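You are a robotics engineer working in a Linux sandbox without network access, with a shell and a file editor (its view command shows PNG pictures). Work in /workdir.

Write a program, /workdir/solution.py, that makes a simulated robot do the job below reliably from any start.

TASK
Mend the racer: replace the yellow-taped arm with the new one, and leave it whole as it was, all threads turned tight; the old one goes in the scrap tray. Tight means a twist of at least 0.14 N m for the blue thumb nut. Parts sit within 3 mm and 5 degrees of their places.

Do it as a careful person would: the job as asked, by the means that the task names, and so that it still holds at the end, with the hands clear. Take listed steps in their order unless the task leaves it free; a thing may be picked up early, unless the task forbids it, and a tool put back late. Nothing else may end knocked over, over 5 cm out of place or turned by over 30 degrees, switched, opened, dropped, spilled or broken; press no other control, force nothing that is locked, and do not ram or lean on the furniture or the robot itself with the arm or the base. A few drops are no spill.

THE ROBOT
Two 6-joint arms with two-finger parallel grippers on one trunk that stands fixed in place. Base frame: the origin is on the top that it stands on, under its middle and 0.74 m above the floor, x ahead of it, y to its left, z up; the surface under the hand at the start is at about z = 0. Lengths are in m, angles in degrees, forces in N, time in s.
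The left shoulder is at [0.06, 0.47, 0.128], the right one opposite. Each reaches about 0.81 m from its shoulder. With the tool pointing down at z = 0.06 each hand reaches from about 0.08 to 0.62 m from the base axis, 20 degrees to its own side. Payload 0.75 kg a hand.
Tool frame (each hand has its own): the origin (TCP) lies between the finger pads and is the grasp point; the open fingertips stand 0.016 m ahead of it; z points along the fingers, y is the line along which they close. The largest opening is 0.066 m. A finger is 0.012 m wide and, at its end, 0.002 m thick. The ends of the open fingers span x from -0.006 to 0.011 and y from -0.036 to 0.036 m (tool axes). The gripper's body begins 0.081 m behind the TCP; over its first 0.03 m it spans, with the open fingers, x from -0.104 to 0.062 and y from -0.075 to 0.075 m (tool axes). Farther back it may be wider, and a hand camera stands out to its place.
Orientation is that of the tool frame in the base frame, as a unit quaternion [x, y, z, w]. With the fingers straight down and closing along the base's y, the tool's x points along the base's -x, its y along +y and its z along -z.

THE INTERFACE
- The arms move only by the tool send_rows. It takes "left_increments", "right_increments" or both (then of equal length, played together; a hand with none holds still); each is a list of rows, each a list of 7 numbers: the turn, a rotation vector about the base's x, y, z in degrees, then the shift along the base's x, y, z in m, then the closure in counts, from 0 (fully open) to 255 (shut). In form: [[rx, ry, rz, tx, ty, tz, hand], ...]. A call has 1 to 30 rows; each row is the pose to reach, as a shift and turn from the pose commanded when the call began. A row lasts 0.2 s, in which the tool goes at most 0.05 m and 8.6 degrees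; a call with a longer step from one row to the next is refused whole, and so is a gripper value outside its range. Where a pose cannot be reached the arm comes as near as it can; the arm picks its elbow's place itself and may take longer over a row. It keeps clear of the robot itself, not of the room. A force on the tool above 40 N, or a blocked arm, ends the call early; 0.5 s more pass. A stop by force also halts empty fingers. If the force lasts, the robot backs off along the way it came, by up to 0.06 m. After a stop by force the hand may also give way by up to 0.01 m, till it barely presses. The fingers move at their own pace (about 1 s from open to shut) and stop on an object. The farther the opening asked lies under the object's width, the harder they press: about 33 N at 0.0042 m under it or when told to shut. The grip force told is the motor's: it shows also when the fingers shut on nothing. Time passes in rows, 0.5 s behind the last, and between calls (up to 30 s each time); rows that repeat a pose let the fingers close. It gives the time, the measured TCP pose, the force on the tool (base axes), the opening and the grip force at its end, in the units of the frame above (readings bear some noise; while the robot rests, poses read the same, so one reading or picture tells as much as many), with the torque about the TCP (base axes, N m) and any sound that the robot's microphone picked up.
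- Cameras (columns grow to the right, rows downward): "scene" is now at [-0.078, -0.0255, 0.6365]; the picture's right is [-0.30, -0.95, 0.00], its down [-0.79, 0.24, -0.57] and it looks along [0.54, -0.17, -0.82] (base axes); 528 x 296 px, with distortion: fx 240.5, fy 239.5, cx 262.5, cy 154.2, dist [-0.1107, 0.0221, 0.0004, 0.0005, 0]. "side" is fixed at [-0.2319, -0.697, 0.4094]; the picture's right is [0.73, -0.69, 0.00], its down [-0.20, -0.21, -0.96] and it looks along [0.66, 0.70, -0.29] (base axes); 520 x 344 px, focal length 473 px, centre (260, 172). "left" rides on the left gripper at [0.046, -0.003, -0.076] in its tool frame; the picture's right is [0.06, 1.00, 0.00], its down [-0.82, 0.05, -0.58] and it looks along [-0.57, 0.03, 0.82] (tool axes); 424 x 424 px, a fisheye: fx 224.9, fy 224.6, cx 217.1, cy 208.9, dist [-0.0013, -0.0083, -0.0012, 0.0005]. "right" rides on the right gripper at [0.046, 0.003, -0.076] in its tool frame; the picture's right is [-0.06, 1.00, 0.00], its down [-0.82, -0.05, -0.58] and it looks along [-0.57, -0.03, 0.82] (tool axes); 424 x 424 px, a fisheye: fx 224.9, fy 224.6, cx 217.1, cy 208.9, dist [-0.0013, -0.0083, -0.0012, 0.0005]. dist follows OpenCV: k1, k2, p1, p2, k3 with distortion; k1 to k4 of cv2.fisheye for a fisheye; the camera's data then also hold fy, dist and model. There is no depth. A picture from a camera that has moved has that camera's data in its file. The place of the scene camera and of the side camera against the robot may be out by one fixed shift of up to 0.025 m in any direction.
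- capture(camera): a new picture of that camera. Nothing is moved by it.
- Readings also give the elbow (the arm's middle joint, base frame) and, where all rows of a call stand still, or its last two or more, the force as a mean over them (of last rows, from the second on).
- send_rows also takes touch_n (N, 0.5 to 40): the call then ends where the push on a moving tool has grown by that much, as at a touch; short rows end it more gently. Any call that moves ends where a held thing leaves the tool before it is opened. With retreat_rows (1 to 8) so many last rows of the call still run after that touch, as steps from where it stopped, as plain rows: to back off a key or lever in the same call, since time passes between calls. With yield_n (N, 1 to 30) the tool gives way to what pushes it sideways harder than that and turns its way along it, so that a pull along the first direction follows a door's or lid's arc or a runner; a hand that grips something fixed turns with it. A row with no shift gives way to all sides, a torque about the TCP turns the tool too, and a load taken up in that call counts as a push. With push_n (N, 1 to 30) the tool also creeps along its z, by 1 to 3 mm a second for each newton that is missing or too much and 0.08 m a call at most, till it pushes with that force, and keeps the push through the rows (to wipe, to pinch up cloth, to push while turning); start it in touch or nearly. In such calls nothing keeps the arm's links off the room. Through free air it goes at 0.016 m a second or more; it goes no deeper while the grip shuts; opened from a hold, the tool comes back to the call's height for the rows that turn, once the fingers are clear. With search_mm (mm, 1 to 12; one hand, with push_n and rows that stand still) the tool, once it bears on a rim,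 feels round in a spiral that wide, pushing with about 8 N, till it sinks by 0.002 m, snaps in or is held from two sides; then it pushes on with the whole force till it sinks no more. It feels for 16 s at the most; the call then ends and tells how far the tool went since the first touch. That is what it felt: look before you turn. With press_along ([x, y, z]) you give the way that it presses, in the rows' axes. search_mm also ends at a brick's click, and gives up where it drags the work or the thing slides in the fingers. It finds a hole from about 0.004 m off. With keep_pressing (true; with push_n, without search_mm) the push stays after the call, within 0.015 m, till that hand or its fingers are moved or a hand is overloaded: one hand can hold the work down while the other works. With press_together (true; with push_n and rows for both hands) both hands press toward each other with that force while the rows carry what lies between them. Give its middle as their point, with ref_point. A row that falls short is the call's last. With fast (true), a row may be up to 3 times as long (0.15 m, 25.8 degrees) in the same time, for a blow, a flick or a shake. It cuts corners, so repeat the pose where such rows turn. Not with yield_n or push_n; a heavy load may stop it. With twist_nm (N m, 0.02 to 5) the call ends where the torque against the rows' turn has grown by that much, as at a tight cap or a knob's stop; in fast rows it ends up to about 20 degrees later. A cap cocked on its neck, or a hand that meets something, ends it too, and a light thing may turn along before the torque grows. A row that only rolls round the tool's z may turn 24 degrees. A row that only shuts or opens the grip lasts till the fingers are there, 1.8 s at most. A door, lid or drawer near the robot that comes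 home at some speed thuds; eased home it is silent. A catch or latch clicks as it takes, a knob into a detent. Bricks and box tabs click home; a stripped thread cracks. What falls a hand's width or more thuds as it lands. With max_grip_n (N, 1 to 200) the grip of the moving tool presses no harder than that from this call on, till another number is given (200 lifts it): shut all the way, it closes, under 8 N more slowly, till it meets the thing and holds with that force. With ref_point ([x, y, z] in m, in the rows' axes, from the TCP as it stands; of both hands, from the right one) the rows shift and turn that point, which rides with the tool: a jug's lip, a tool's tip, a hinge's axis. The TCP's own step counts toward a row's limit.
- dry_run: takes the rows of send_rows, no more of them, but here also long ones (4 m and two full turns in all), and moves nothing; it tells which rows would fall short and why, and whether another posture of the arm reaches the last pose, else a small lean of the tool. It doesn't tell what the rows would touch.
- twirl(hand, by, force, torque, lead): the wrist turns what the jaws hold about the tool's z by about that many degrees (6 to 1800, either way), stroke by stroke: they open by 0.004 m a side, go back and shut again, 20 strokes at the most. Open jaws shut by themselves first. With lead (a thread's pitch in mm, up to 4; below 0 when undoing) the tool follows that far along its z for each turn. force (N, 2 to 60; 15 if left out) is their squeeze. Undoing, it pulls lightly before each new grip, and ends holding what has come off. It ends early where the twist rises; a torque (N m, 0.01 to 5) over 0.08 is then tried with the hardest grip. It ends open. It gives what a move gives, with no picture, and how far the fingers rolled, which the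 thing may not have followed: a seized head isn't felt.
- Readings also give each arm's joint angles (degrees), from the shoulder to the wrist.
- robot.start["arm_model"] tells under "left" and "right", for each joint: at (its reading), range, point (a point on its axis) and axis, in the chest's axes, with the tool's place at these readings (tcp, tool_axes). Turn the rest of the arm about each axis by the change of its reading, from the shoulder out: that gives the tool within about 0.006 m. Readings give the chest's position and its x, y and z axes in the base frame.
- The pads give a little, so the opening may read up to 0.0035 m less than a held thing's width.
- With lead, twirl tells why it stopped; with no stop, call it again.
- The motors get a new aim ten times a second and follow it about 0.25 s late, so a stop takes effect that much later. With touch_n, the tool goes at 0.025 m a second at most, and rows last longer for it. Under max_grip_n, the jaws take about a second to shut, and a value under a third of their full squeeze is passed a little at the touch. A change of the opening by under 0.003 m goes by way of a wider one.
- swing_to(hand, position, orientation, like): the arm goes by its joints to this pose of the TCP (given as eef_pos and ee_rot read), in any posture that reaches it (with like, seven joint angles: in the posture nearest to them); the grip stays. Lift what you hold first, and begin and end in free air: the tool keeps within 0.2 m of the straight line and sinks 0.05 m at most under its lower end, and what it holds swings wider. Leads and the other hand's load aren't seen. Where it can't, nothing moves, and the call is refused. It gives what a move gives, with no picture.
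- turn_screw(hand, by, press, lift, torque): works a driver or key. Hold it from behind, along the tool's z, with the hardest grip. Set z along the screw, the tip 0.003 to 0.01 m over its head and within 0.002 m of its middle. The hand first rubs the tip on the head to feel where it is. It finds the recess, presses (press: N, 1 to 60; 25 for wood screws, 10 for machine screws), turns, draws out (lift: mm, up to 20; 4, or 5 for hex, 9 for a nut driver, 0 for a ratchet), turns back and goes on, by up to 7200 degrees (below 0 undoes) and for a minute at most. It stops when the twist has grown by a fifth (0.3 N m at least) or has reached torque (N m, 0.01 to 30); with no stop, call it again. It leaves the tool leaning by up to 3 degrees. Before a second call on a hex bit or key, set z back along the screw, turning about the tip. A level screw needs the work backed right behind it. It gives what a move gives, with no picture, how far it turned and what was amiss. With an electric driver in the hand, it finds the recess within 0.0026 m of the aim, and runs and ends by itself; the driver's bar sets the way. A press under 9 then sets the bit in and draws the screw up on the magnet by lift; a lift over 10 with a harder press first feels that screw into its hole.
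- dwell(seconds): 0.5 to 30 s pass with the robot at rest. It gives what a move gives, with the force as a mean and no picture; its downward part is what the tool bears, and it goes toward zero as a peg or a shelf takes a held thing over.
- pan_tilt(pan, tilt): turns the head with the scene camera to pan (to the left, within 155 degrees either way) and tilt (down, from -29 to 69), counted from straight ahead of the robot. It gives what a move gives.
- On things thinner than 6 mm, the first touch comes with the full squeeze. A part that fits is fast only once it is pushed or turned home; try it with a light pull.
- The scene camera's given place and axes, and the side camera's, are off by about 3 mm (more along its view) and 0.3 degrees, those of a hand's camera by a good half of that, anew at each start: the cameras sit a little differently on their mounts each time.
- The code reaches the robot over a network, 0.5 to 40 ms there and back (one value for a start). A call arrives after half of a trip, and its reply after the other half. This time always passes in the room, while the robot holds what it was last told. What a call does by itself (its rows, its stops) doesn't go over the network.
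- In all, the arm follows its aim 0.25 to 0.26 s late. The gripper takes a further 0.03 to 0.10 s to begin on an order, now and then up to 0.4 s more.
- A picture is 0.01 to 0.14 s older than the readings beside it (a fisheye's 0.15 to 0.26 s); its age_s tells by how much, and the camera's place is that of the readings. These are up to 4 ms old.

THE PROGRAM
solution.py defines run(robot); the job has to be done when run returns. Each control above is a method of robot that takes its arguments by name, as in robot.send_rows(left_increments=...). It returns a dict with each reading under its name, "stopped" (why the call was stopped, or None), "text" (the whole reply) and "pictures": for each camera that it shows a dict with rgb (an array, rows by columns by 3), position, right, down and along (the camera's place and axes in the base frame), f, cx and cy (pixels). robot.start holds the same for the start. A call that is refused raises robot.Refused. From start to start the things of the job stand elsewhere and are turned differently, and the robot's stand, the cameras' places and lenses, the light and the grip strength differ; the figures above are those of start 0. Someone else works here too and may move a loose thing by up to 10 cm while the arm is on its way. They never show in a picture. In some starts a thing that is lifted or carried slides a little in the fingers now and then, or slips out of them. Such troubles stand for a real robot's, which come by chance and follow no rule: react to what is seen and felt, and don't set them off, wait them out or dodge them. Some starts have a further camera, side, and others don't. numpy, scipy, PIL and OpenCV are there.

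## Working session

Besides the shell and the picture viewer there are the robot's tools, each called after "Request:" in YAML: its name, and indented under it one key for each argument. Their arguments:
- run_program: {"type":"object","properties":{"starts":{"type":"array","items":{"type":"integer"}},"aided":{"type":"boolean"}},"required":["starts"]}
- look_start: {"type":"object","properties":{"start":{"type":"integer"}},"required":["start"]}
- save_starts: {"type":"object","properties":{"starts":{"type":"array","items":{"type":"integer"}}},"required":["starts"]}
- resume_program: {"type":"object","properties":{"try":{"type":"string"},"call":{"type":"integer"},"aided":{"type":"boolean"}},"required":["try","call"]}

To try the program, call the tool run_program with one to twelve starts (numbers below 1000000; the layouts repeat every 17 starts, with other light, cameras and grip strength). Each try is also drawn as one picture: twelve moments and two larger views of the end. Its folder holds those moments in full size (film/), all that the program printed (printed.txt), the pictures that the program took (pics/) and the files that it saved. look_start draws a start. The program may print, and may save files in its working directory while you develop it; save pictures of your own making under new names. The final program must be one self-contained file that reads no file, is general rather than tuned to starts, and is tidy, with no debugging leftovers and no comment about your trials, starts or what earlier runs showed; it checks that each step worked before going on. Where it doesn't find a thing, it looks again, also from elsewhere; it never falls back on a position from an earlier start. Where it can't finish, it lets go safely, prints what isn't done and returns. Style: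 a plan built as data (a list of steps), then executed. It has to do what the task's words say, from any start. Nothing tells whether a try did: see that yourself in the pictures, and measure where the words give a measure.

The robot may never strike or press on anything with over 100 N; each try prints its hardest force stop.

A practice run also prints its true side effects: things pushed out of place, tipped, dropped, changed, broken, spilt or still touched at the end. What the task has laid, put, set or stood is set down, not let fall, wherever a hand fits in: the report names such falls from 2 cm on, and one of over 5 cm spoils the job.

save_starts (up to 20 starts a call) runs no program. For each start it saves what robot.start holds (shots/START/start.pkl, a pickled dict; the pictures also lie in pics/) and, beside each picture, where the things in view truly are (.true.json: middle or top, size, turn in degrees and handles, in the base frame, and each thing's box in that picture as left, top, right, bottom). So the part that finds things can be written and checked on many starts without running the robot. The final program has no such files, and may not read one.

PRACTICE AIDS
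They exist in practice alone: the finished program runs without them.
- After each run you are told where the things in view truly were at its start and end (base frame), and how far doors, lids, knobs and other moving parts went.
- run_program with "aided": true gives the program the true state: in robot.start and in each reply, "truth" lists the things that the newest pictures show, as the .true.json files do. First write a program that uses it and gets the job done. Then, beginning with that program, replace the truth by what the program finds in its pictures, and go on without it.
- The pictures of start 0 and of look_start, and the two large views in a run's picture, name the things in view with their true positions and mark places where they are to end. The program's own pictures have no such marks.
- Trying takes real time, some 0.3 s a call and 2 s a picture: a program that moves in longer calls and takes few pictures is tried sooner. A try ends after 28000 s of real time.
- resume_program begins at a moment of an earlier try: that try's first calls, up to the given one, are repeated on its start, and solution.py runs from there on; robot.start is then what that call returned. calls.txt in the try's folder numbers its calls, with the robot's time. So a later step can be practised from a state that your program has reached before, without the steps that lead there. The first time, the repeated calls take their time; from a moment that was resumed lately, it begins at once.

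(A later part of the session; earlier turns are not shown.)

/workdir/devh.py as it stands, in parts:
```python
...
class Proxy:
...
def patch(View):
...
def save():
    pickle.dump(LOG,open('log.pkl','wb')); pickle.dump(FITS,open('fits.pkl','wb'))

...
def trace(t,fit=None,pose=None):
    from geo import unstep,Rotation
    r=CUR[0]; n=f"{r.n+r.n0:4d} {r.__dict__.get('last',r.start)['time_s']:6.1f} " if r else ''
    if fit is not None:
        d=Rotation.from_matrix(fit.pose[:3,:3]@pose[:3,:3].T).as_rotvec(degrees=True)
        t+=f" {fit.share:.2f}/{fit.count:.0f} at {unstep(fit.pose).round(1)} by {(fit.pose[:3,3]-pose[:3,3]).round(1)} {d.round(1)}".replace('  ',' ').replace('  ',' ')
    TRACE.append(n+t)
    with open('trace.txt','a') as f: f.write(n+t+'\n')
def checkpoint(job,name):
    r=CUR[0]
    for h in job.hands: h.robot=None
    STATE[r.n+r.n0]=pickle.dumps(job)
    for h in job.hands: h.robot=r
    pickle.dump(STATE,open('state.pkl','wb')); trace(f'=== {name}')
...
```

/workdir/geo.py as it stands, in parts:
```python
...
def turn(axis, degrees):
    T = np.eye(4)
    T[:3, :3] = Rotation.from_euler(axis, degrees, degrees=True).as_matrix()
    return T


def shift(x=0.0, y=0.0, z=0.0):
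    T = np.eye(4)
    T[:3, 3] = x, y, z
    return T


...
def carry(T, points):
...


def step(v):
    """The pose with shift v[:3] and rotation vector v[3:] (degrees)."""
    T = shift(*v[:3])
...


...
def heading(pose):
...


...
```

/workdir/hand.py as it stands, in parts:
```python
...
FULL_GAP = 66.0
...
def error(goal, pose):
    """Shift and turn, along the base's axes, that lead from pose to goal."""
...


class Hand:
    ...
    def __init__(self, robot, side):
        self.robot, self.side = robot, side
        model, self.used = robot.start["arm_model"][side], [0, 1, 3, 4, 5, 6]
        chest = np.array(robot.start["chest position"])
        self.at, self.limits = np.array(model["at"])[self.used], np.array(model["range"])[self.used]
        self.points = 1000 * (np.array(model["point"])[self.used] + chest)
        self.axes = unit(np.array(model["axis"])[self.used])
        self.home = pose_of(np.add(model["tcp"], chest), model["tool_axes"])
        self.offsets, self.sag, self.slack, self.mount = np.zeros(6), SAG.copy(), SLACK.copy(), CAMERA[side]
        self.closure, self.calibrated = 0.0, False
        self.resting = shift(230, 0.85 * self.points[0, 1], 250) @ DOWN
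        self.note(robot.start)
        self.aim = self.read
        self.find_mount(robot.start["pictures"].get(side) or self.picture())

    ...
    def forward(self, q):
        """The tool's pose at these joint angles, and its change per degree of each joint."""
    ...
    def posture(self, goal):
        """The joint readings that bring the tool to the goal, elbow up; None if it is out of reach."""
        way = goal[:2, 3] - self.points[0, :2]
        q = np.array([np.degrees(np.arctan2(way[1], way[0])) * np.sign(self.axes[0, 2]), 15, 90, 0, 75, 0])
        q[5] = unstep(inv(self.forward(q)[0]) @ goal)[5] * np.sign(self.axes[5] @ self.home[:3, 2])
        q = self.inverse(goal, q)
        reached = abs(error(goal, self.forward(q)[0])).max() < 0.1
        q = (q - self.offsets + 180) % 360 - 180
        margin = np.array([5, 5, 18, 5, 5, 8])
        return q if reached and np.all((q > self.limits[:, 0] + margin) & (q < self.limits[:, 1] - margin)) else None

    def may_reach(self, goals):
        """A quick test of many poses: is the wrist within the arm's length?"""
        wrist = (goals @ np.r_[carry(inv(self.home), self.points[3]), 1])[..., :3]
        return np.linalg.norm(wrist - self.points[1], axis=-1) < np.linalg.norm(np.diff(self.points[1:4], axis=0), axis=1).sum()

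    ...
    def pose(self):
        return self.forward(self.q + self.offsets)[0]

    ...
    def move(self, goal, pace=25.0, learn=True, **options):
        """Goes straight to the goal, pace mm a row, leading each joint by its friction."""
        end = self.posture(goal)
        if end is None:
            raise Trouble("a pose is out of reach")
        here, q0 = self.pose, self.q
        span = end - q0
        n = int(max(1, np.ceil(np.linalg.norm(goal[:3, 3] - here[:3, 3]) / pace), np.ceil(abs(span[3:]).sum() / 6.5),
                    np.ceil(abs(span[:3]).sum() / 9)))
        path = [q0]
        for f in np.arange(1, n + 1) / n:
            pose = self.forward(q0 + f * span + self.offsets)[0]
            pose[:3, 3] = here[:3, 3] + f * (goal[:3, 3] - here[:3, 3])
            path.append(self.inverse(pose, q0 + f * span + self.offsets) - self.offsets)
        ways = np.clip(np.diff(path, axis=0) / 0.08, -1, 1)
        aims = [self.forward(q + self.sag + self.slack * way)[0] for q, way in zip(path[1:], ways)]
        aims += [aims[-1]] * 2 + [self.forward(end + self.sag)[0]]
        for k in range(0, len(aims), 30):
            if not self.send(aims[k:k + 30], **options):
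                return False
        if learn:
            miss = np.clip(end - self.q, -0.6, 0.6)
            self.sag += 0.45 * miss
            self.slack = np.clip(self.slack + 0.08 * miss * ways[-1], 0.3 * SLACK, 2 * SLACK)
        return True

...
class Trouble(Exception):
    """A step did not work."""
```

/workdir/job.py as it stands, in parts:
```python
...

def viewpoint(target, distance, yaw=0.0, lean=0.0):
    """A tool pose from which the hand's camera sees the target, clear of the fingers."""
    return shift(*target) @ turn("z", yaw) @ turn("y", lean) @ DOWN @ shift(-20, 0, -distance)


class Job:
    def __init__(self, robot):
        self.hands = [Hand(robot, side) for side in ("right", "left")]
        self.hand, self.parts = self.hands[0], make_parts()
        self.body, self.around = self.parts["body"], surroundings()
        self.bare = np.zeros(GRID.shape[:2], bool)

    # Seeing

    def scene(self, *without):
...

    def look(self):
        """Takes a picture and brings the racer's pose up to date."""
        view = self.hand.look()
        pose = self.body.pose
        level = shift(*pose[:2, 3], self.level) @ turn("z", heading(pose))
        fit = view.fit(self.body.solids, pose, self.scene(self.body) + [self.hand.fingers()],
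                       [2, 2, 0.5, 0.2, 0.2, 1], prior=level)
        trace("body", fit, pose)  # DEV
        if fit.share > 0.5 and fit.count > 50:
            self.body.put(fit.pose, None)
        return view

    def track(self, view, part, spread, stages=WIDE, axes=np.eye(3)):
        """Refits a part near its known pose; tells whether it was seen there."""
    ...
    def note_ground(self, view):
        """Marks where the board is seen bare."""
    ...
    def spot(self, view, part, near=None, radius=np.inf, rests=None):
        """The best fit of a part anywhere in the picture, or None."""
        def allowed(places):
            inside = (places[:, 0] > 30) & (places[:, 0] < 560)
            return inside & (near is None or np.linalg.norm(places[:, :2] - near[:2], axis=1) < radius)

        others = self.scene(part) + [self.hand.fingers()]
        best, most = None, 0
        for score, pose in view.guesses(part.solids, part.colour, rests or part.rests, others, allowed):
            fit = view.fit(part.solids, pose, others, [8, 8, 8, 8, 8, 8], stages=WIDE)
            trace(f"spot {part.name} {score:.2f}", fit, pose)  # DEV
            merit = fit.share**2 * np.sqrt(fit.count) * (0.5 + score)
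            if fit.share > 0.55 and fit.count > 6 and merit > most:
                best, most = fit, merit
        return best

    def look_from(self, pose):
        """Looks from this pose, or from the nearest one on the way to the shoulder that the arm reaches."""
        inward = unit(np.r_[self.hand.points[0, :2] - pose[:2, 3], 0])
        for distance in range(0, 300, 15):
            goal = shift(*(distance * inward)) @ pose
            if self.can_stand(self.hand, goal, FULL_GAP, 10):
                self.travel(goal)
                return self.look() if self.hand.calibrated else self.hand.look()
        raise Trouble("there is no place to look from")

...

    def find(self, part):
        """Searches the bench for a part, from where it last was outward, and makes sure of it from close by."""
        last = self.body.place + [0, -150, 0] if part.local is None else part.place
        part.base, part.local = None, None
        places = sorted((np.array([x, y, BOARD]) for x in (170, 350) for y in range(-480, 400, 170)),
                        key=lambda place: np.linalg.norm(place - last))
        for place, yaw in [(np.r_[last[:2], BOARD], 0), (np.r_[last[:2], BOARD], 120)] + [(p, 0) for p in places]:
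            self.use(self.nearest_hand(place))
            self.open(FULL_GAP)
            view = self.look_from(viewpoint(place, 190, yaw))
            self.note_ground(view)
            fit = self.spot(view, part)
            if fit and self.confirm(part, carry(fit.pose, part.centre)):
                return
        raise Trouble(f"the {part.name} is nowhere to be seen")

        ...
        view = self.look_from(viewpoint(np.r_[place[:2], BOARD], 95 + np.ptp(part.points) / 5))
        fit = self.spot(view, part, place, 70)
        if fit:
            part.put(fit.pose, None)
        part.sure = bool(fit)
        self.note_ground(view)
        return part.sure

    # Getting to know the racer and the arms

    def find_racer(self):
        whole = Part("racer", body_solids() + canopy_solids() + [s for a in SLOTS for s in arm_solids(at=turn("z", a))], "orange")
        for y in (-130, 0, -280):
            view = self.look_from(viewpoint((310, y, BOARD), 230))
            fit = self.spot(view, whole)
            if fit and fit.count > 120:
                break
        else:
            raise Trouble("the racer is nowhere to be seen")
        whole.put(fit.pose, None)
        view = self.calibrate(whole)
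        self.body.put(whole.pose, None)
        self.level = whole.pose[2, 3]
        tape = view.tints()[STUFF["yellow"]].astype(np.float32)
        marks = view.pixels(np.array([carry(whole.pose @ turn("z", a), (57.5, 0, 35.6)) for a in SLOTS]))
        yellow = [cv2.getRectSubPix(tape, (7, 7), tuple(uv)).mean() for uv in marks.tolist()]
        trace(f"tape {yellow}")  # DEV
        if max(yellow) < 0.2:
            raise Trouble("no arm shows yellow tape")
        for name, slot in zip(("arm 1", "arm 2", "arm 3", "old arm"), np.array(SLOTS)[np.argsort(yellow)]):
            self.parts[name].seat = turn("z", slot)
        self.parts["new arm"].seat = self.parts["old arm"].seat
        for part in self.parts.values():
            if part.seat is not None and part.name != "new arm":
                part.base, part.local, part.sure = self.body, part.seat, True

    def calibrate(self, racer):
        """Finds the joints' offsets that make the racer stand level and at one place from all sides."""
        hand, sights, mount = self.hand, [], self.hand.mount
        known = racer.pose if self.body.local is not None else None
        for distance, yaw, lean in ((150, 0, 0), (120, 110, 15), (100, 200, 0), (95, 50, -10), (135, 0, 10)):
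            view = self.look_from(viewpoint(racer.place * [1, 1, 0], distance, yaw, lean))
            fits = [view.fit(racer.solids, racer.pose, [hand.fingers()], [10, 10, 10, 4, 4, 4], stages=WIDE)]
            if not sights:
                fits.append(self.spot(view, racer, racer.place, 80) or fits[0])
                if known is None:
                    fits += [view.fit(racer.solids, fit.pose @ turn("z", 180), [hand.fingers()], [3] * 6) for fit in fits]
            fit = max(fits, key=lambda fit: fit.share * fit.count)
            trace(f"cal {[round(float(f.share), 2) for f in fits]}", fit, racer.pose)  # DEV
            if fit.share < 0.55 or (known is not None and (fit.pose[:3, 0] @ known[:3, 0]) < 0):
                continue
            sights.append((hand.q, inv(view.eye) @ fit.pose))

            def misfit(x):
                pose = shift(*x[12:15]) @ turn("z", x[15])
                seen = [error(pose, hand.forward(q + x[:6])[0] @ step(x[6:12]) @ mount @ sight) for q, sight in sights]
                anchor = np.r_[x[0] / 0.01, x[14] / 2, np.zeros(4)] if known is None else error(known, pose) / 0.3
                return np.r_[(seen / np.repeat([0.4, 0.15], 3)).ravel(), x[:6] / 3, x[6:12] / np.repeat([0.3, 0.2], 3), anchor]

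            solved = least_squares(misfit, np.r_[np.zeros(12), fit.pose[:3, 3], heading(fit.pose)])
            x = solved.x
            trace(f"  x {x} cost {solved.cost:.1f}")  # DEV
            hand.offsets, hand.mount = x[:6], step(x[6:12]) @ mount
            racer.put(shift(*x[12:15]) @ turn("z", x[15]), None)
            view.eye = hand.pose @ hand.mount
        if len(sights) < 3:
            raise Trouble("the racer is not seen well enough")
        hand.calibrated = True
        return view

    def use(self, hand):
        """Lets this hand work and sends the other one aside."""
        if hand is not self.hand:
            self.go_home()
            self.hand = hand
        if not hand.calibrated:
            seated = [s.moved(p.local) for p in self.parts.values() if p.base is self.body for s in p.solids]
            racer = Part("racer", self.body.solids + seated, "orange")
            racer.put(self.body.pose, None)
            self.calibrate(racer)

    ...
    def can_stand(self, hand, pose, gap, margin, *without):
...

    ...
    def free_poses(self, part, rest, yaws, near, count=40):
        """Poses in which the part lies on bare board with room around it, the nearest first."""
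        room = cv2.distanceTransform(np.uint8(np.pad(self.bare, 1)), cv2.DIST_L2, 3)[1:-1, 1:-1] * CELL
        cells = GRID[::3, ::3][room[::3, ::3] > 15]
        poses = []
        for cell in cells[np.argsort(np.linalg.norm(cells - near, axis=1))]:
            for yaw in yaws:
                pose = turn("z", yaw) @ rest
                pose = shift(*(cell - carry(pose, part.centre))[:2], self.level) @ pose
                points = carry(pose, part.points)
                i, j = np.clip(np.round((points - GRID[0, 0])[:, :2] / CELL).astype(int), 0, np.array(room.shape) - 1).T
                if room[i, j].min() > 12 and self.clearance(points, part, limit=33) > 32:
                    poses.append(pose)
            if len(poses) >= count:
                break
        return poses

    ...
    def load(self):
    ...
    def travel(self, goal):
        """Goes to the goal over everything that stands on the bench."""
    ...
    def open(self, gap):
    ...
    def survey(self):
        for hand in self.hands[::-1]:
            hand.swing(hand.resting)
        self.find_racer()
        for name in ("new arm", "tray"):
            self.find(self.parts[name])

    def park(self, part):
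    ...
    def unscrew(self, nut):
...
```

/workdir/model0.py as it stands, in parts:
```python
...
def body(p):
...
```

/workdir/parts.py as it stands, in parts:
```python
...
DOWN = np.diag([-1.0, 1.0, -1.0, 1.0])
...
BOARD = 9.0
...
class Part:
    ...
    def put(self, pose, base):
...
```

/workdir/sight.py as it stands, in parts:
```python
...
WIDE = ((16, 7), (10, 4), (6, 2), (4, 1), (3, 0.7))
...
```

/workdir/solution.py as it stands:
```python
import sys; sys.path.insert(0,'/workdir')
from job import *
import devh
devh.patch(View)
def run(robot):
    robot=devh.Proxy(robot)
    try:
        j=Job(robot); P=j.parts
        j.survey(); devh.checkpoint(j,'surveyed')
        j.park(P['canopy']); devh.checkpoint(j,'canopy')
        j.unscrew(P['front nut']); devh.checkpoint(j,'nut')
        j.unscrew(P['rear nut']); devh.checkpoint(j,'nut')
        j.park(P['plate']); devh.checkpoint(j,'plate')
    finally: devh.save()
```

Request:
run_program:
  starts: [0,8,14,9]
  aided: true

```text
start 0: the program crashed; ended at 53 s after 25 calls; force stops 0; side effects: none; picture: runs/012_start0/film.png
truly, at the start (base frame, m): arm middle [0.377, -0.172, 0.038], turned -45.0 degrees; arm middle [0.377, -0.077, 0.038], turned 45.0 degrees; arm middle [0.283, -0.078, 0.038], turned 135.0 degrees; arm middle [0.386, -0.367, 0.03], turned 39.0 degrees; silver clamp plate middle [0.33, -0.125, 0.041], turned -90.0 degrees; orange canopy middle [0.33, -0.125, 0.051], turned -90.0 degrees; yellow-taped arm middle [0.283, -0.172, 0.038], turned -135.0 degrees; scrap top [0.42, 0.08, 0.013], turned -90.0 degrees; scrap tray middle [0.42, 0.08, 0.023], turned -90.0 degrees; racer body middle [0.334, -0.125, 0.034], turned -90.0 degrees; green repair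 board middle [0.33, -0.125, 0.014], turned -90.0 degrees; racer leaflet middle [0.608, -0.134, 0.133], turned -91.0 degrees; landing pad middle [0.366, 0.37, 0.001], its own corners [[0.208, 0.537, 0.001], [0.205, 0.21, 0.001], [0.535, 0.212, 0.001], [0.425, 0.393, 0.001]], 88% lying open; grey wire reel middle [0.699, 0.265, 0.377], turned 90.0 degrees
truly, at the end (base frame, m): arm middle [0.377, -0.172, 0.038], turned -45.0 degrees; arm middle [0.377, -0.077, 0.038], turned 45.0 degrees; arm middle [0.283, -0.078, 0.038], turned 135.0 degrees; arm middle [0.386, -0.367, 0.03], turned 39.0 degrees; silver clamp plate middle [0.33, -0.125, 0.041], turned -90.0 degrees; orange canopy middle [0.33, -0.125, 0.051], turned -90.0 degrees; yellow-taped arm middle [0.283, -0.172, 0.038], turned -135.0 degrees; scrap top [0.42, 0.08, 0.013], turned -90.0 degrees; racer body middle [0.334, -0.125, 0.034], turned -90.0 degrees; green repair board middle [0.33, -0.125, 0.014], turned -90.0 degrees; scrap tray middle [0.42, 0.08, 0.023], turned -90.0 degrees; racer leaflet middle [0.608, -0.134, 0.133], turned -91.0 degrees; landing pad middle [0.366, 0.37, 0.001], its own corners [[0.208, 0.537, 0.001], [0.205, 0.21, 0.001], [0.535, 0.212, 0.001], [0.425, 0.393, 0.001]], 88% lying open
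Traceback (most recent call last):
  File "solution.py", line 9, in run
    j.survey(); devh.checkpoint(j,'surveyed')
    ~~~~~~~~^^
  File "/workdir/job.py", line 336, in survey
    self.find(self.parts[name])
    ~~~~~~~~~^^^^^^^^^^^^^^^^^^
  File "/workdir/job.py", line 100, in find
    if fit and self.confirm(part, carry(fit.pose, part.centre)):
               ~~~~~~~~~~~~^^^^^^^^^^^^^^^^^^^^^^^^^^^^^^^^^^^^
  File "/workdir/job.py", line 105, in confirm
    self.use(self.nearest_hand(place))
    ~~~~~~~~^^^^^^^^^^^^^^^^^^^^^^^^^^
  File "/workdir/job.py", line 185, in use
    self.calibrate(racer)
    ~~~~~~~~~~~~~~^^^^^^^
  File "/workdir/job.py", line 147, in calibrate
    view = self.look_from(viewpoint(racer.place * [1, 1, 0], distance, yaw, lean))
  File "/workdir/job.py", line 83, in look_from
    raise Trouble("there is no place to look from")
hand.Trouble: there is no place to look from

start 8: the program crashed; ended at 134 s after 65 calls; force stops 0; side effects: none; picture: runs/012_start8/film.png
truly, at the start (base frame, m): arm middle [0.377, -0.222, 0.038], turned -45.0 degrees; arm middle [0.377, -0.128, 0.038], turned 45.0 degrees; arm middle [0.283, -0.128, 0.038], turned 135.0 degrees; arm middle [0.466, -0.494, 0.016], turned -122.0 degrees; silver clamp plate middle [0.33, -0.175, 0.041], turned -90.0 degrees; orange canopy middle [0.33, -0.175, 0.051], turned -90.0 degrees; yellow-taped arm middle [0.283, -0.222, 0.038], turned -135.0 degrees; scrap top [0.42, 0.03, 0.013], turned -90.0 degrees; scrap tray middle [0.42, 0.03, 0.023], turned -90.0 degrees; racer body middle [0.334, -0.175, 0.034], turned -90.0 degrees; green repair board middle [0.33, -0.175, 0.014], turned -90.0 degrees; racer leaflet middle [0.588, -0.165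, 0.133], turned -89.0 degrees; landing pad middle [0.366, 0.32, 0.001], its own corners [[0.209, 0.487, 0.001], [0.205, 0.16, 0.001], [0.535, 0.162, 0.001], [0.425, 0.343, 0.001]], 88% lying open
truly, at the end (base frame, m): arm middle [0.377, -0.222, 0.038], turned -45.0 degrees; arm middle [0.377, -0.128, 0.038], turned 45.0 degrees; arm middle [0.283, -0.128, 0.038], turned 135.0 degrees; arm middle [0.466, -0.494, 0.016], turned -122.0 degrees; silver clamp plate middle [0.33, -0.175, 0.041], turned -90.0 degrees; orange canopy middle [0.33, -0.175, 0.051], turned -90.0 degrees; yellow-taped arm middle [0.283, -0.222, 0.038], turned -135.0 degrees; scrap top [0.42, 0.03, 0.013], turned -90.0 degrees; scrap tray middle [0.42, 0.03, 0.023], turned -90.0 degrees; racer body middle [0.334, -0.175, 0.034], turned -90.0 degrees; green repair board middle [0.33, -0.175, 0.014], turned -90.0 degrees; racer leaflet middle [0.588, -0.165, 0.133], turned -89.0 degrees; landing pad middle [0.366, 0.32, 0.001], its own corners [[0.209, 0.487, 0.001], [0.205, 0.16, 0.001], [0.535, 0.162, 0.001], [0.425, 0.343, 0.001]], 88% lying open
Traceback (most recent call last):
  File "solution.py", line 9, in run
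    j.survey(); devh.checkpoint(j,'surveyed')
    ~~~~~~~~^^
  File "/workdir/job.py", line 336, in survey
    self.find(self.parts[name])
    ~~~~~~~~~^^^^^^^^^^^^^^^^^^
  File "/workdir/job.py", line 95, in find
    self.use(self.nearest_hand(place))
    ~~~~~~~~^^^^^^^^^^^^^^^^^^^^^^^^^^
  File "/workdir/job.py", line 185, in use
    self.calibrate(racer)
    ~~~~~~~~~~~~~~^^^^^^^
  File "/workdir/job.py", line 147, in calibrate
    view = self.look_from(viewpoint(racer.place * [1, 1, 0], distance, yaw, lean))
  File "/workdir/job.py", line 83, in look_from
    raise Trouble("there is no place to look from")
hand.Trouble: there is no place to look from

start 14: the program crashed; ended at 87 s after 40 calls; force stops 0; side effects: none; picture: runs/012_start14/film.png
truly, at the start (base frame, m): arm middle [0.377, -0.022, 0.038], turned -45.0 degrees; arm middle [0.377, 0.073, 0.038], turned 45.0 degrees; arm middle [0.283, 0.072, 0.038], turned 135.0 degrees; arm middle [0.379, -0.155, 0.03], turned 95.0 degrees; silver clamp plate middle [0.33, 0.025, 0.041], turned -90.0 degrees; orange canopy middle [0.33, 0.025, 0.051], turned -90.0 degrees; yellow-taped arm middle [0.283, -0.022, 0.038], turned -135.0 degrees; scrap top [0.42, 0.23, 0.013], turned -90.0 degrees; scrap tray middle [0.42, 0.23, 0.023], turned -90.0 degrees; racer body middle [0.334, 0.025, 0.034], turned -90.0 degrees; green repair board middle [0.33, 0.025, 0.014], turned -90.0 degrees; racer leaflet middle [0.608, 0.08, 0.133], turned -89.0 degrees; landing pad middle [0.366, 0.52, 0.001], its own corners [[0.208, 0.687, 0.001], [0.205, 0.36, 0.001], [0.535, 0.362, 0.001], [0.425, 0.543, 0.001]], 88% lying open; grey wire reel middle [0.699, 0.415, 0.377], turned 90.0 degrees
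truly, at the end (base frame, m): arm middle [0.377, -0.022, 0.038], turned -45.0 degrees; arm middle [0.377, 0.073, 0.038], turned 45.0 degrees; arm middle [0.283, 0.072, 0.038], turned 135.0 degrees; arm middle [0.379, -0.155, 0.03], turned 95.0 degrees; silver clamp plate middle [0.33, 0.025, 0.041], turned -90.0 degrees; orange canopy middle [0.33, 0.025, 0.051], turned -90.0 degrees; yellow-taped arm middle [0.283, -0.022, 0.038], turned -135.0 degrees; scrap top [0.42, 0.23, 0.013], turned -90.0 degrees; racer body middle [0.334, 0.025, 0.034], turned -90.0 degrees; green repair board middle [0.33, 0.025, 0.014], turned -90.0 degrees; scrap tray middle [0.42, 0.23, 0.023], turned -90.0 degrees; racer leaflet middle [0.608, 0.08, 0.133], turned -89.0 degrees
Traceback (most recent call last):
  File "solution.py", line 9, in run
    j.survey(); devh.checkpoint(j,'surveyed')
    ~~~~~~~~^^
  File "/workdir/job.py", line 336, in survey
    self.find(self.parts[name])
    ~~~~~~~~~^^^^^^^^^^^^^^^^^^
  File "/workdir/job.py", line 100, in find
    if fit and self.confirm(part, carry(fit.pose, part.centre)):
               ~~~~~~~~~~~~^^^^^^^^^^^^^^^^^^^^^^^^^^^^^^^^^^^^
  File "/workdir/job.py", line 105, in confirm
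    self.use(self.nearest_hand(place))
    ~~~~~~~~^^^^^^^^^^^^^^^^^^^^^^^^^^
  File "/workdir/job.py", line 185, in use
    self.calibrate(racer)
    ~~~~~~~~~~~~~~^^^^^^^
  File "/workdir/job.py", line 147, in calibrate
    view = self.look_from(viewpoint(racer.place * [1, 1, 0], distance, yaw, lean))
  File "/workdir/job.py", line 81, in look_from
    self.travel(goal)
    ~~~~~~~~~~~^^^^^^
  File "/workdir/job.py", line 273, in travel
    self.go(goal)
    ~~~~~~~^^^^^^
  File "/workdir/job.py", line 256, in go
    if not self.hand.move(goal, pace, **options):
           ~~~~~~~~~~~~~~^^^^^^^^^^^^^^^^^^^^^^^
  File "/workdir/hand.py", line 139, in move
    if not self.send(aims[k:k + 30], **options):
           ~~~~~~~~~^^^^^^^^^^^^^^^^^^^^^^^^^^^
  File "/workdir/hand.py", line 111, in send
    self.note(self.robot.send_rows(**{self.side + "_increments": rows}, **options))
              ~~~~~~~~~~~~~~~~~~~~^^^^^^^^^^^^^^^^^^^^^^^^^^^^^^^^^^^^^^^^^^^^^^^^
  File "/workdir/devh.py", line 11, in g
    o=f(**k); s.n+=1
Refused: row 1 steps farther than a row can; nothing moved

start 9: the program crashed; ended at 112 s after 55 calls; force stops 0; side effects: none; picture: runs/012_start9/film.png
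truly, at the start (base frame, m): arm middle [0.377, -0.172, 0.038], turned -45.0 degrees; arm middle [0.377, -0.078, 0.038], turned 45.0 degrees; arm middle [0.283, -0.078, 0.038], turned 135.0 degrees; arm middle [0.118, -0.08, 0.021], turned 57.0 degrees; silver clamp plate middle [0.33, -0.125, 0.041], turned -90.0 degrees; orange canopy middle [0.33, -0.125, 0.051], turned -90.0 degrees; yellow-taped arm middle [0.283, -0.172, 0.038], turned -135.0 degrees; scrap top [0.42, 0.08, 0.013], turned -90.0 degrees; scrap tray middle [0.42, 0.08, 0.023], turned -90.0 degrees; racer body middle [0.334, -0.125, 0.034], turned -90.0 degrees; green repair board middle [0.33, -0.125, 0.014], turned -90.0 degrees; racer leaflet middle [0.587, -0.138, 0.133], turned -90.0 degrees; landing pad middle [0.366, 0.37, 0.001], its own corners [[0.209, 0.537, 0.001], [0.205, 0.21, 0.001], [0.535, 0.212, 0.001], [0.425, 0.393, 0.001]], 88% lying open; grey wire reel middle [0.699, 0.265, 0.377], turned 90.0 degrees
truly, at the end (base frame, m): arm middle [0.377, -0.172, 0.038], turned -45.0 degrees; arm middle [0.377, -0.078, 0.038], turned 45.0 degrees; arm middle [0.283, -0.078, 0.038], turned 135.0 degrees; arm middle [0.118, -0.08, 0.021], turned 57.0 degrees; silver clamp plate middle [0.33, -0.125, 0.041], turned -90.0 degrees; orange canopy middle [0.33, -0.125, 0.051], turned -90.0 degrees; yellow-taped arm middle [0.283, -0.172, 0.038], turned -135.0 degrees; scrap top [0.42, 0.08, 0.013], turned -90.0 degrees; racer body middle [0.334, -0.125, 0.034], turned -90.0 degrees; green repair board middle [0.33, -0.125, 0.014], turned -90.0 degrees; scrap tray middle [0.42, 0.08, 0.023], turned -90.0 degrees; racer leaflet middle [0.587, -0.138, 0.133], turned -90.0 degrees;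 landing pad middle [0.366, 0.37, 0.001], its own corners [[0.209, 0.537, 0.001], [0.205, 0.21, 0.001], [0.535, 0.212, 0.001], [0.425, 0.393, 0.001]], 88% lying open
Traceback (most recent call last):
  File "solution.py", line 9, in run
    j.survey(); devh.checkpoint(j,'surveyed')
    ~~~~~~~~^^
  File "/workdir/job.py", line 336, in survey
    self.find(self.parts[name])
    ~~~~~~~~~^^^^^^^^^^^^^^^^^^
  File "/workdir/job.py", line 100, in find
    if fit and self.confirm(part, carry(fit.pose, part.centre)):
               ~~~~~~~~~~~~^^^^^^^^^^^^^^^^^^^^^^^^^^^^^^^^^^^^
  File "/workdir/job.py", line 105, in confirm
    self.use(self.nearest_hand(place))
    ~~~~~~~~^^^^^^^^^^^^^^^^^^^^^^^^^^
  File "/workdir/job.py", line 185, in use
    self.calibrate(racer)
    ~~~~~~~~~~~~~~^^^^^^^
  File "/workdir/job.py", line 147, in calibrate
    view = self.look_from(viewpoint(racer.place * [1, 1, 0], distance, yaw, lean))
  File "/workdir/job.py", line 83, in look_from
    raise Trouble("there is no place to look from")
hand.Trouble: there is no place to look from
```

```bash
cd /workdir && cut -c1-190 runs/012_start0/trace.txt | grep -v "^.\{12\}body" ; for k in 8 9 14; do echo == $k; grep -E "  x |tape|spot new" runs/012_start$k/trace.txt | cut -c1-150| awk '/  x /{l=$0;next}{if(l)print l; l=""; print}' | awk '!/spot/ || $7+0>0.5' | head -14; done
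```

```text
   4    8.5 spot racer 0.73 0.78/369 at [ 316.9 -114.  1.9 -4.4 3.9 -179.9] by [-3.8 2.6 1.9] [2.5 2.8 0. ]
   4    8.5 spot racer 0.72 0.84/391 at [ 316.9 -114.1 1.8 2.4 2.7 0. ] by [-2.5 1.3 1.8] [2.4 2.7 0. ]
   4    8.5 spot racer 0.45 0.34/155 at [ 330. -114.7 -0.4 2.8 1. -173.9] by [-6.8 -1.5 -0.4] [ 0.8 -1.8 -4. ]
   4    8.5 spot racer 0.41 0.33/158 at [ 320.4 -114.2 2.1 2.3 -15.  2.9] by [17.2 8.6 2.1] [ 3.6 -14.8 -7.1]
   6   12.8 spot racer 0.74 0.82/517 at [ 319.9 -118.6 2.  4.2 -4.2 179. ] by [-4.8 2. 2. ] [ 2.7 2.7 -0.9]
   6   12.8 spot racer 0.71 0.87/554 at [ 319.9 -118.6 2.  2.7 2.7 -0.9] by [0.5 0.8 2. ] [ 2.7 2.7 -0.9]
   6   12.8 spot racer 0.48 0.41/260 at [ 320.2 -119.  0.6 -7.5 -2.7 177.6] by [11.6 5. 0.6] [ 1.3 -5. 7.7]
   6   12.8 spot racer 0.46 0.29/166 at [ 318.4 -118.1 1.3 3.1 -10.7 3.4] by [15.2 4.7 1.3] [ 4. -10.4 -6.5]
   6   12.8 cal [0.86, 0.87, 0.82, 0.82] 0.87/554 at [ 319.9 -118.6 2.  2.7 2.7 -0.9] by [ 3. -4.5 0.1] [ 0.2 -0.1 -0.9]
   6   12.8   x [   0.      0.14    0.14   -3.78    0.17    0.03    0.      0.      0.      0.01   -0.01    0.    336.33 -134.68    0.     -0.35] cost 0.8
   9   19.0 cal [0.89] 0.89/696 at [ 337.6 -132.2 0.6 0.2 -0. -0.3] by [1.2 2.5 0.6] [ 0.2 -0. 0. ]
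   9   19.0   x [   0.      0.96   -0.98   -3.74    0.8     1.71    0.18    0.19    0.02   -0.2    -0.04    0.01  337.18 -131.31   -0.55   -2.1 ] cost 3.3
  11   24.8 cal [0.87] 0.87/674 at [ 338.5 -131.5 -0.4 -0.2 -0.1 -2. ] by [ 1.3 -0.2 0.1] [-0.2 -0.1 0.1]
  11   24.8   x [   0.      0.61   -0.37   -3.68    0.5     1.48    0.03    0.16    0.06   -0.12   -0.06    0.01  336.45 -132.46   -0.87   -1.84] cost 5.3
  14   28.7 cal [0.81] 0.81/644 at [ 337.6 -132.2 -0.7 0.  0. -1.5] by [1.1 0.2 0.1] [0. 0. 0.4]
  14   28.7   x [   0.      0.38    0.18   -3.69    0.16    1.46    0.16    0.26    0.02   -0.1    -0.06    0.01  335.92 -133.61   -1.77   -1.69] cost 9.4
  16   33.1 cal [0.9] 0.90/530 at [ 336. -133.2 -2.6 -0.2 0.1 -1.9] by [ 0.1 0.4 -0.8] [-0.2 0.1 -0.2]
  16   33.1   x [  -0.      0.27    0.08   -3.67    0.35    1.26    0.15    0.27    0.03   -0.11   -0.06    0.01  335.79 -133.55   -0.63   -1.54] cost 12.0
  16   33.1 tape [np.float32(0.0), np.float32(0.0), np.float32(1.0), np.float32(0.0)]
  18   36.3 spot new arm 0.69 0.91/74 at [ 341.9 -412.1 -22.7 3.6 -13.3 37.6] by [-0.7 0.3 -0.6] [-0.4 -0.9 -2.3]
  18   36.3 spot new arm 0.54 0.89/73 at [ 342.3 -411.8 -22.2 3.6 -14. 37.9] by [ 0.9 11.9 -0.2] [ -0. -1.6 -12. ]
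  18   36.3 spot new arm 0.53 0.54/45 at [ 346.6 -434.5 14.8 -68.1 -19.4 28.1] by [ 2.5 5.5 -1.9] [15.5 18.7 3.6]
  18   36.3 spot new arm 0.50 0.63/51 at [ 311.3 -387.6 37.9 111.5 30. 28.1] by [-0.1 -8.4 21.2] [16.4 12.4 6.7]
  20   39.4 spot new arm 0.61 0.79/116 at [ 341.7 -411.4 -24.2 4.4 -12.7 37.8] by [-0.8 1. -2.2] [ 0.1 -0.1 -2. ]
  20   39.4 spot new arm 0.30 0.41/60 at [ 340.8 -424. -26.9 -9.5 -21. 36.3] by [-0.6 3.7 -4.9] [ -8.6 -13.2 -14.8]
  20   39.4 spot new arm 0.26 0.49/58 at [ 314.9 -384.7 9.9 85.8 22.1 34.6] by [-0.1 5.9 -6.9] [-5.3 -3.2 -4.3]
  20   39.4 spot new arm 0.25 0.30/32 at [ 349.2 -438.7 2.9 -79.1 -26.4 17. ] by [ 1.1 1.4 -13.9] [ 8.7 4.8 -0.7]
  22   42.7 spot tray 0.36 0.41/5 at [432.8 56. 0.7 0.4 0.2 -91.1] by [2.9 0. 0.7] [ 0.4 -0.1 -1.1]
  22   42.7 spot tray 0.36 0.78/7 at [434.2 61. 2.9 -6.7 -2. -96.2] by [-3.8 1.4 2.9] [-5.2 3.4 3.7]
  22   42.7 spot tray 0.36 1.00/13 at [ 448.3 72.3 6.1 -2.2 -14. -104.6] by [2.5 1. 6.1] [-11.1 -5.4 4.9]
  22   42.7 spot tray 0.35 0.00/0 at [424. 64.6 1.5 -1.4 -0.7 -78.7] by [2.1 0.3 1.5] [-1.4 0.3 1.3]
  25   52.5 cal [0.32, 0.32] 0.32/127 at [ 329. -131.2 -7.4 3.3 -2.3 -3.3] by [-6.8 2.4 -6.8] [ 3.3 -2.3 -1.7]
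== 8
  16   33.9   x [   0.     -0.08   -0.59    1.57   -0.09    1.39    0.14   -0.06    0.02    0.1    -0.19    0.01  330.22 -170.83    1.14    0.18] cost
  16   33.9 tape [np.float32(0.0), np.float32(0.0), np.float32(1.0), np.float32(0.0)]
  26   47.7 spot new arm 0.86 0.70/52 at [ 473.8 -411.4 26.6 -55.1 99.6 -90. ] by [-2.8 4.3 9.8] [ 7.1 -0.5 5.7]
  28   50.6 spot new arm 0.60 0.72/91 at [ 474.7 -412. 23.6 -53.8 97.6 -88.6] by [-9.8 -0.3 6.9] [ 7.8 -2.5 7.4]
== 9
  16   32.9   x [   0.      0.05   -0.52   -2.08    2.32   -4.34    0.24   -0.22   -0.04    0.07   -0.16   -0.02  328.19 -129.84    1.07   -0.89] cost
  16   32.9 tape [np.float32(0.0), np.float32(0.0), np.float32(1.0), np.float32(0.0)]
  21   39.9 spot new arm 0.67 0.81/43 at [ 109.3 -158.4 -1.6 -1.4 -5.4 67.1] by [-2.4 7.1 -1.6] [ 1.8 -4.9 -2.8]
  21   39.9 spot new arm 0.60 0.90/51 at [ 89.7 -126.8 -27.  9.3 -16.4 50. ] by [ 3.1 1.6 -5. ] [ 4.7 -2.7 10.5]
  21   39.9 spot new arm 0.55 0.75/18 at [ 90.3 6.4 -10.4 2.1 -12.4 -48.1] by [-5.2 9. 11.6] [ 6.6 -3.3 2.5]
  21   39.9 spot new arm 0.53 0.51/28 at [ 120.2 -170.6 25.9 -85.2 -44.3 41.5] by [-6.5 1. 9.1] [-6.6 4. -5.3]
  24   46.7 spot new arm 0.45 0.85/122 at [ 86.6 -129.6 -30.  6.5 -14.8 56. ] by [ 0.5 7.2 -8. ] [ 1.5 -2.4 -3.8]
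== 14
  16   33.8   x [ -0.     0.53  -0.6   -3.39   1.97   2.38   0.29   0.25  -0.02   0.    -0.15   0.01 332.69  18.61  -1.28  -0.48] cost 24.7
  16   33.8 tape [np.float32(0.0), np.float32(0.0), np.float32(0.99716854), np.float32(0.0)]
  18   37.0 spot new arm 0.59 0.83/78 at [ 382.5 -220.4 -21.3 10.7 -9.6 94.2] by [-7.6 -0. 0.8] [-0.2 0.1 -5.4]
  20   39.9 spot new arm 0.52 0.94/139 at [ 384.9 -218.1 -22.3 10.8 -10.3 94.1] by [-5.2 -1.7 -0.2] [ 0.3 -0.2 -5.4]
```

```bash
cd /workdir && cat > ed.py <<'E'
def sub(f,*pairs):
    s=open('/workdir/'+f).read()
    for a,b in zip(pairs[::2],pairs[1::2]):
        assert a in s,(f,a[:60])
        s=s.replace(a,b)
    open('/workdir/'+f,'w').write(s)
def block(f,start,end,new):
    s=open('/workdir/'+f).read(); a=s.index(start); b=s.index(end,a+1) if end else len(s)
    open('/workdir/'+f,'w').write(s[:a]+new+s[b:])
E
python - <<'E'
from ed import *
sub('hand.py','self.closure, self.calibrated = 0.0, False','self.stand, self.closure, self.calibrated = np.eye(4), 0.0, False',
'''        way = goal[:2, 3] - self.points[0, :2]''','''        goal = inv(self.stand) @ goal
        way = goal[:2, 3] - self.points[0, :2]''',
'wrist = (goals @ np.r_','wrist = (inv(self.stand) @ goals @ np.r_',
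'        return self.forward(self.q + self.offsets)[0]','        return self.stand @ self.forward(self.q + self.offsets)[0]')
block('hand.py','        here, q0 = self.pose, self.q','        path = [q0]','''        here, goal, q0, span = inv(self.stand) @ self.pose, inv(self.stand) @ goal, self.q, end - self.q
        sweep = [self.forward(q0 + f * span)[0] for f in np.linspace(0, 1, 9)]
        swept = 8 * max(np.linalg.norm(error(a, b)[3:]) for a, b in zip(sweep, sweep[1:]))
        n = int(max(np.linalg.norm(goal[:3, 3] - here[:3, 3]) / pace, swept / 6.5)) + 1
''')
block('job.py','def viewpoint','class Job','')
block('job.py','    def look_from','    def find(','''    def look_at(self, place, distance, yaw=0.0, lean=0.0):
        """Looks at a place on the bench from above, leaning out from the shoulder as far as reach demands."""
        outward = place[:2] - self.hand.points[0, :2]
        spot = shift(*place[:2], BOARD) @ turn("z", np.degrees(np.arctan2(outward[1], outward[0])))
        for out in (0, 10, 20, -12, 30, 40, 50):
            for more in (0, -40, 40):
                goal = spot @ turn("y", -out) @ turn("z", yaw + more) @ turn("y", lean) @ DOWN @ shift(-20, 0, -distance)
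                if self.can_stand(self.hand, goal, FULL_GAP, 10):
                    self.travel(goal)
                    return self.look() if self.hand.calibrated else self.hand.look()
        return None

    def hand_for(self, place):
        """The working hand, unless the place is too far for it to look at."""
        return min(self.hands, key=lambda hand: max(np.linalg.norm(place[:2] - hand.points[0, :2]), 810) - (hand is self.hand))

''')
block('job.py','    def find(','    # Getting','''    def find(self, part, last):
        """Searches the bench for a part, from where it should be outward, and makes sure of it from close by."""
        part.base, part.local, part.sure = None, None, False
        places = sorted((np.array([x, y, last[2]]) for x in (170, 360) for y in range(-480, 400, 170)),
                        key=lambda place: np.linalg.norm(place - last))
        for place, yaw in [(last, -40), (last, 70)] + [(place, -20) for place in places]:
            self.use(self.hand_for(place))
            self.open(FULL_GAP)
            fit = self.spot(self.look_at(place, 200, yaw), part)
            if fit:
                place = carry(fit.pose, part.centre)
                self.use(self.hand_for(place))
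                fit = self.spot(self.look_at(place, 85 + np.ptp(part.points, axis=0).max() / 3), part, place, 70)
            if fit:
                part.local, part.sure = fit.pose, True
                return
        raise Trouble(f"the {part.name} is nowhere to be seen")

''')
sub('job.py','''        others = self.scene(part) + [self.hand.fingers()]
        best''','''        if view is None:
            return None
        others = self.scene(part) + [self.hand.fingers()]
        best''',
'view = self.look_from(viewpoint((310, y, BOARD), 230))\n            fit = self.spot(view, whole)','fit = self.spot(self.look_at(np.array([310, y]), 220, -50), whole)',
'        self.level = whole.pose[2, 3]\n','',
'shift(*pose[:2, 3], self.level)','shift(*pose[:2, 3])',
'[:2], self.level) @ pose','[:2]) @ pose',
'''            self.body.put(fit.pose, None)
        return view''','''            self.body.put(fit.pose, None)
        if not self.load():
            self.note_ground(view)
        return view''',
'''        for name in ("new arm", "tray"):
            self.find(self.parts[name])''','''        for name, side in (("tray", 160), ("new arm", -190)):
            self.find(self.parts[name], self.body.place + [30, side, 0])''')
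block('job.py','    def calibrate','    def use(','''    def calibrate(self, racer):
        """Finds the joints' offsets that make the racer stand level and at one place from all sides."""
        hand, sights, mount, fingers = self.hand, [], self.hand.mount, [self.hand.fingers]
        known = None if self.body.local is None else racer.pose
        for distance, yaw, lean in ((150, -50, 0), (120, 50, 15), (100, 130, 0), (95, -10, -10), (135, -90, 10), (170, 0, 0)):
            view = self.look_at(racer.place, distance, yaw, lean)
            if view is None:
                continue
            fits = [view.fit(racer.solids, racer.pose, [hand.fingers()], [10, 10, 10, 4, 4, 4], stages=WIDE)]
            if not sights:
                fits.append(self.spot(view, racer, racer.place, 90) or fits[0])
                fits += [view.fit(racer.solids, fit.pose @ turn("z", 180), [hand.fingers()], [3] * 6) for fit in fits]
            fit = max(fits, key=lambda fit: fit.share * fit.count * (known is None or fit.pose[:3, 0] @ known[:3, 0] > 0))
            trace(f"cal {[round(float(f.share), 2) for f in fits]}", fit, racer.pose)  # DEV
            if fit.share < 0.55:
                continue
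            sights.append((hand.q, inv(view.eye) @ fit.pose))

            def misfit(x):
                pose = shift(*x[12:15]) @ turn("z", x[15])
                seen = [error(pose, hand.forward(q + x[:6])[0] @ step(x[6:12]) @ mount @ sight) for q, sight in sights]
                return np.r_[(seen / np.repeat([0.4, 0.15], 3)).ravel(), x[:6] / 2.5, x[6:12] / np.repeat([0.3, 0.2], 3), x[14]]

            solved = least_squares(misfit, np.r_[np.zeros(12), fit.pose[:3, 3], heading(fit.pose)])
            x = solved.x
            trace(f"  x {x} cost {solved.cost:.1f}")  # DEV
            hand.offsets, hand.mount = x[:6], step(x[6:12]) @ mount
            racer.local = shift(*x[12:15]) @ turn("z", x[15])
            if len(sights) == 5:
                break
        if len(sights) < 3:
            raise Trouble("the racer is not seen well enough")
        hand.stand = shift(z=-racer.pose[2, 3]) if known is None else known @ inv(racer.pose)
        racer.local, hand.calibrated = hand.stand @ racer.pose, True

''')
sub('job.py',', fingers = self.hand, [], self.hand.mount, [self.hand.fingers]',' = self.hand, [], self.hand.mount',
'        view = self.calibrate(whole)\n        self.body.put(whole.pose, None)\n','        self.calibrate(whole)\n        self.body.put(whole.pose, None)\n        view = self.hand.look()\n',
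'others = self.scene(part) + [self.hand.fingers()]\n        best','others = self.scene(part) * self.hand.calibrated + [self.hand.fingers()]\n        best')
open('devh.py','a').write('''
def guard(f):
    def run(robot):
        robot=Proxy(robot)
        try: f(robot)
        except Exception as e:
            trace(traceback.format_exc()); print('EXC',repr(e)[:200])
        finally: save()
    return run
''')
open('solution.py','w').write('''import sys; sys.path.insert(0,'/workdir')
from job import *
import devh
devh.patch(View)
@devh.guard
def run(robot):
    j=Job(robot); P=j.parts
    j.survey(); devh.checkpoint(j,'surveyed')
    j.park(P['canopy']); devh.checkpoint(j,'canopy')
    j.unscrew(P['front nut']); devh.checkpoint(j,'nut')
    j.unscrew(P['rear nut']); devh.checkpoint(j,'nut')
    j.park(P['plate']); devh.checkpoint(j,'plate')
''')
E
python -c "import solution"
```

```text
(no output)
```

Request:
run_program:
  starts: [0,14]
  aided: true

```text
start 0: the program ran to its end; ended at 175 s after 107 calls; force stops 0; side effects: rq nut0 is still touched; picture: runs/013_start0/film.png
truly, at the start (base frame, m): arm middle [0.377, -0.172, 0.038], turned -45.0 degrees; arm middle [0.377, -0.077, 0.038], turned 45.0 degrees; arm middle [0.283, -0.078, 0.038], turned 135.0 degrees; arm middle [0.386, -0.367, 0.03], turned 39.0 degrees; silver clamp plate middle [0.33, -0.125, 0.041], turned -90.0 degrees; orange canopy middle [0.33, -0.125, 0.051], turned -90.0 degrees; yellow-taped arm middle [0.283, -0.172, 0.038], turned -135.0 degrees; scrap top [0.42, 0.08, 0.013], turned -90.0 degrees; scrap tray middle [0.42, 0.08, 0.023], turned -90.0 degrees; racer body middle [0.334, -0.125, 0.034], turned -90.0 degrees; green repair board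 middle [0.33, -0.125, 0.014], turned -90.0 degrees; racer leaflet middle [0.608, -0.134, 0.133], turned -91.0 degrees; landing pad middle [0.366, 0.37, 0.001], its own corners [[0.208, 0.537, 0.001], [0.205, 0.21, 0.001], [0.535, 0.212, 0.001], [0.425, 0.393, 0.001]], 88% lying open; grey wire reel middle [0.699, 0.265, 0.377], turned 90.0 degrees
truly, at the end (base frame, m): arm middle [0.377, -0.172, 0.038], turned -46.0 degrees; arm middle [0.377, -0.078, 0.038], turned 45.0 degrees; arm middle [0.282, -0.078, 0.038], turned 135.0 degrees; arm middle [0.386, -0.367, 0.03], turned 39.0 degrees; silver clamp plate middle [0.33, -0.125, 0.041], turned -90.0 degrees; blue thumb nut middle [0.286, -0.125, 0.072], turned -57.0 degrees; blue thumb nut middle [0.374, -0.124, 0.043], turned -89.0 degrees; orange canopy middle [0.276, 0.065, 0.023], turned -89.0 degrees; yellow-taped arm middle [0.282, -0.173, 0.038], turned -135.0 degrees; scrap top [0.42, 0.08, 0.013], turned -90.0 degrees; racer body middle [0.334, -0.125, 0.034], turned -89.0 degrees; green repair board middle [0.33, -0.125, 0.014], turned -90.0 degrees; scrap tray middle [0.42, 0.08, 0.023], turned -90.0 degrees; landing pad middle [0.366, 0.37, 0.001], its own corners [[0.208, 0.537, 0.001], [0.205, 0.21, 0.001], [0.535, 0.212, 0.001], [0.425, 0.393, 0.001]], 88% lying open; racer leaflet middle [0.608, -0.134, 0.133], turned -91.0 degrees
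EXC TypeError("'NoneType' object is not subscriptable")

start 14: the program ran to its end; ended at 178 s after 111 calls; force stops 0; side effects: rq nut0 is still touched; picture: runs/013_start14/film.png
truly, at the start (base frame, m): arm middle [0.377, -0.022, 0.038], turned -45.0 degrees; arm middle [0.377, 0.073, 0.038], turned 45.0 degrees; arm middle [0.283, 0.072, 0.038], turned 135.0 degrees; arm middle [0.379, -0.155, 0.03], turned 95.0 degrees; silver clamp plate middle [0.33, 0.025, 0.041], turned -90.0 degrees; orange canopy middle [0.33, 0.025, 0.051], turned -90.0 degrees; yellow-taped arm middle [0.283, -0.022, 0.038], turned -135.0 degrees; scrap top [0.42, 0.23, 0.013], turned -90.0 degrees; scrap tray middle [0.42, 0.23, 0.023], turned -90.0 degrees; racer body middle [0.334, 0.025, 0.034], turned -90.0 degrees; green repair board middle [0.33, 0.025, 0.014], turned -90.0 degrees; racer leaflet middle [0.608, 0.08, 0.133], turned -89.0 degrees; landing pad middle [0.366, 0.52, 0.001], its own corners [[0.208, 0.687, 0.001], [0.205, 0.36, 0.001], [0.535, 0.362, 0.001], [0.425, 0.543, 0.001]], 88% lying open; grey wire reel middle [0.699, 0.415, 0.377], turned 90.0 degrees
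truly, at the end (base frame, m): arm middle [0.377, -0.022, 0.038], turned -46.0 degrees; arm middle [0.377, 0.073, 0.038], turned 45.0 degrees; arm middle [0.283, 0.072, 0.038], turned 136.0 degrees; arm middle [0.379, -0.155, 0.03], turned 95.0 degrees; silver clamp plate middle [0.33, 0.025, 0.041], turned -90.0 degrees; blue thumb nut middle [0.287, 0.027, 0.073], turned -60.0 degrees; blue thumb nut middle [0.374, 0.026, 0.043], turned -90.0 degrees; orange canopy middle [0.306, -0.141, 0.023], turned 2.0 degrees; yellow-taped arm middle [0.283, -0.022, 0.038], turned -135.0 degrees; scrap top [0.42, 0.23, 0.013], turned -90.0 degrees; racer body middle [0.334, 0.026, 0.034], turned -90.0 degrees; green repair board middle [0.33, 0.025, 0.014], turned -90.0 degrees; scrap tray middle [0.42, 0.23, 0.023], turned -90.0 degrees; landing pad middle [0.366, 0.52, 0.001], its own corners [[0.208, 0.687, 0.001], [0.205, 0.36, 0.001], [0.535, 0.362, 0.001], [0.425, 0.543, 0.001]], 88% lying open; racer leaflet middle [0.608, 0.08, 0.133], turned -89.0 degrees
EXC TypeError("'NoneType' object is not subscriptable")
```

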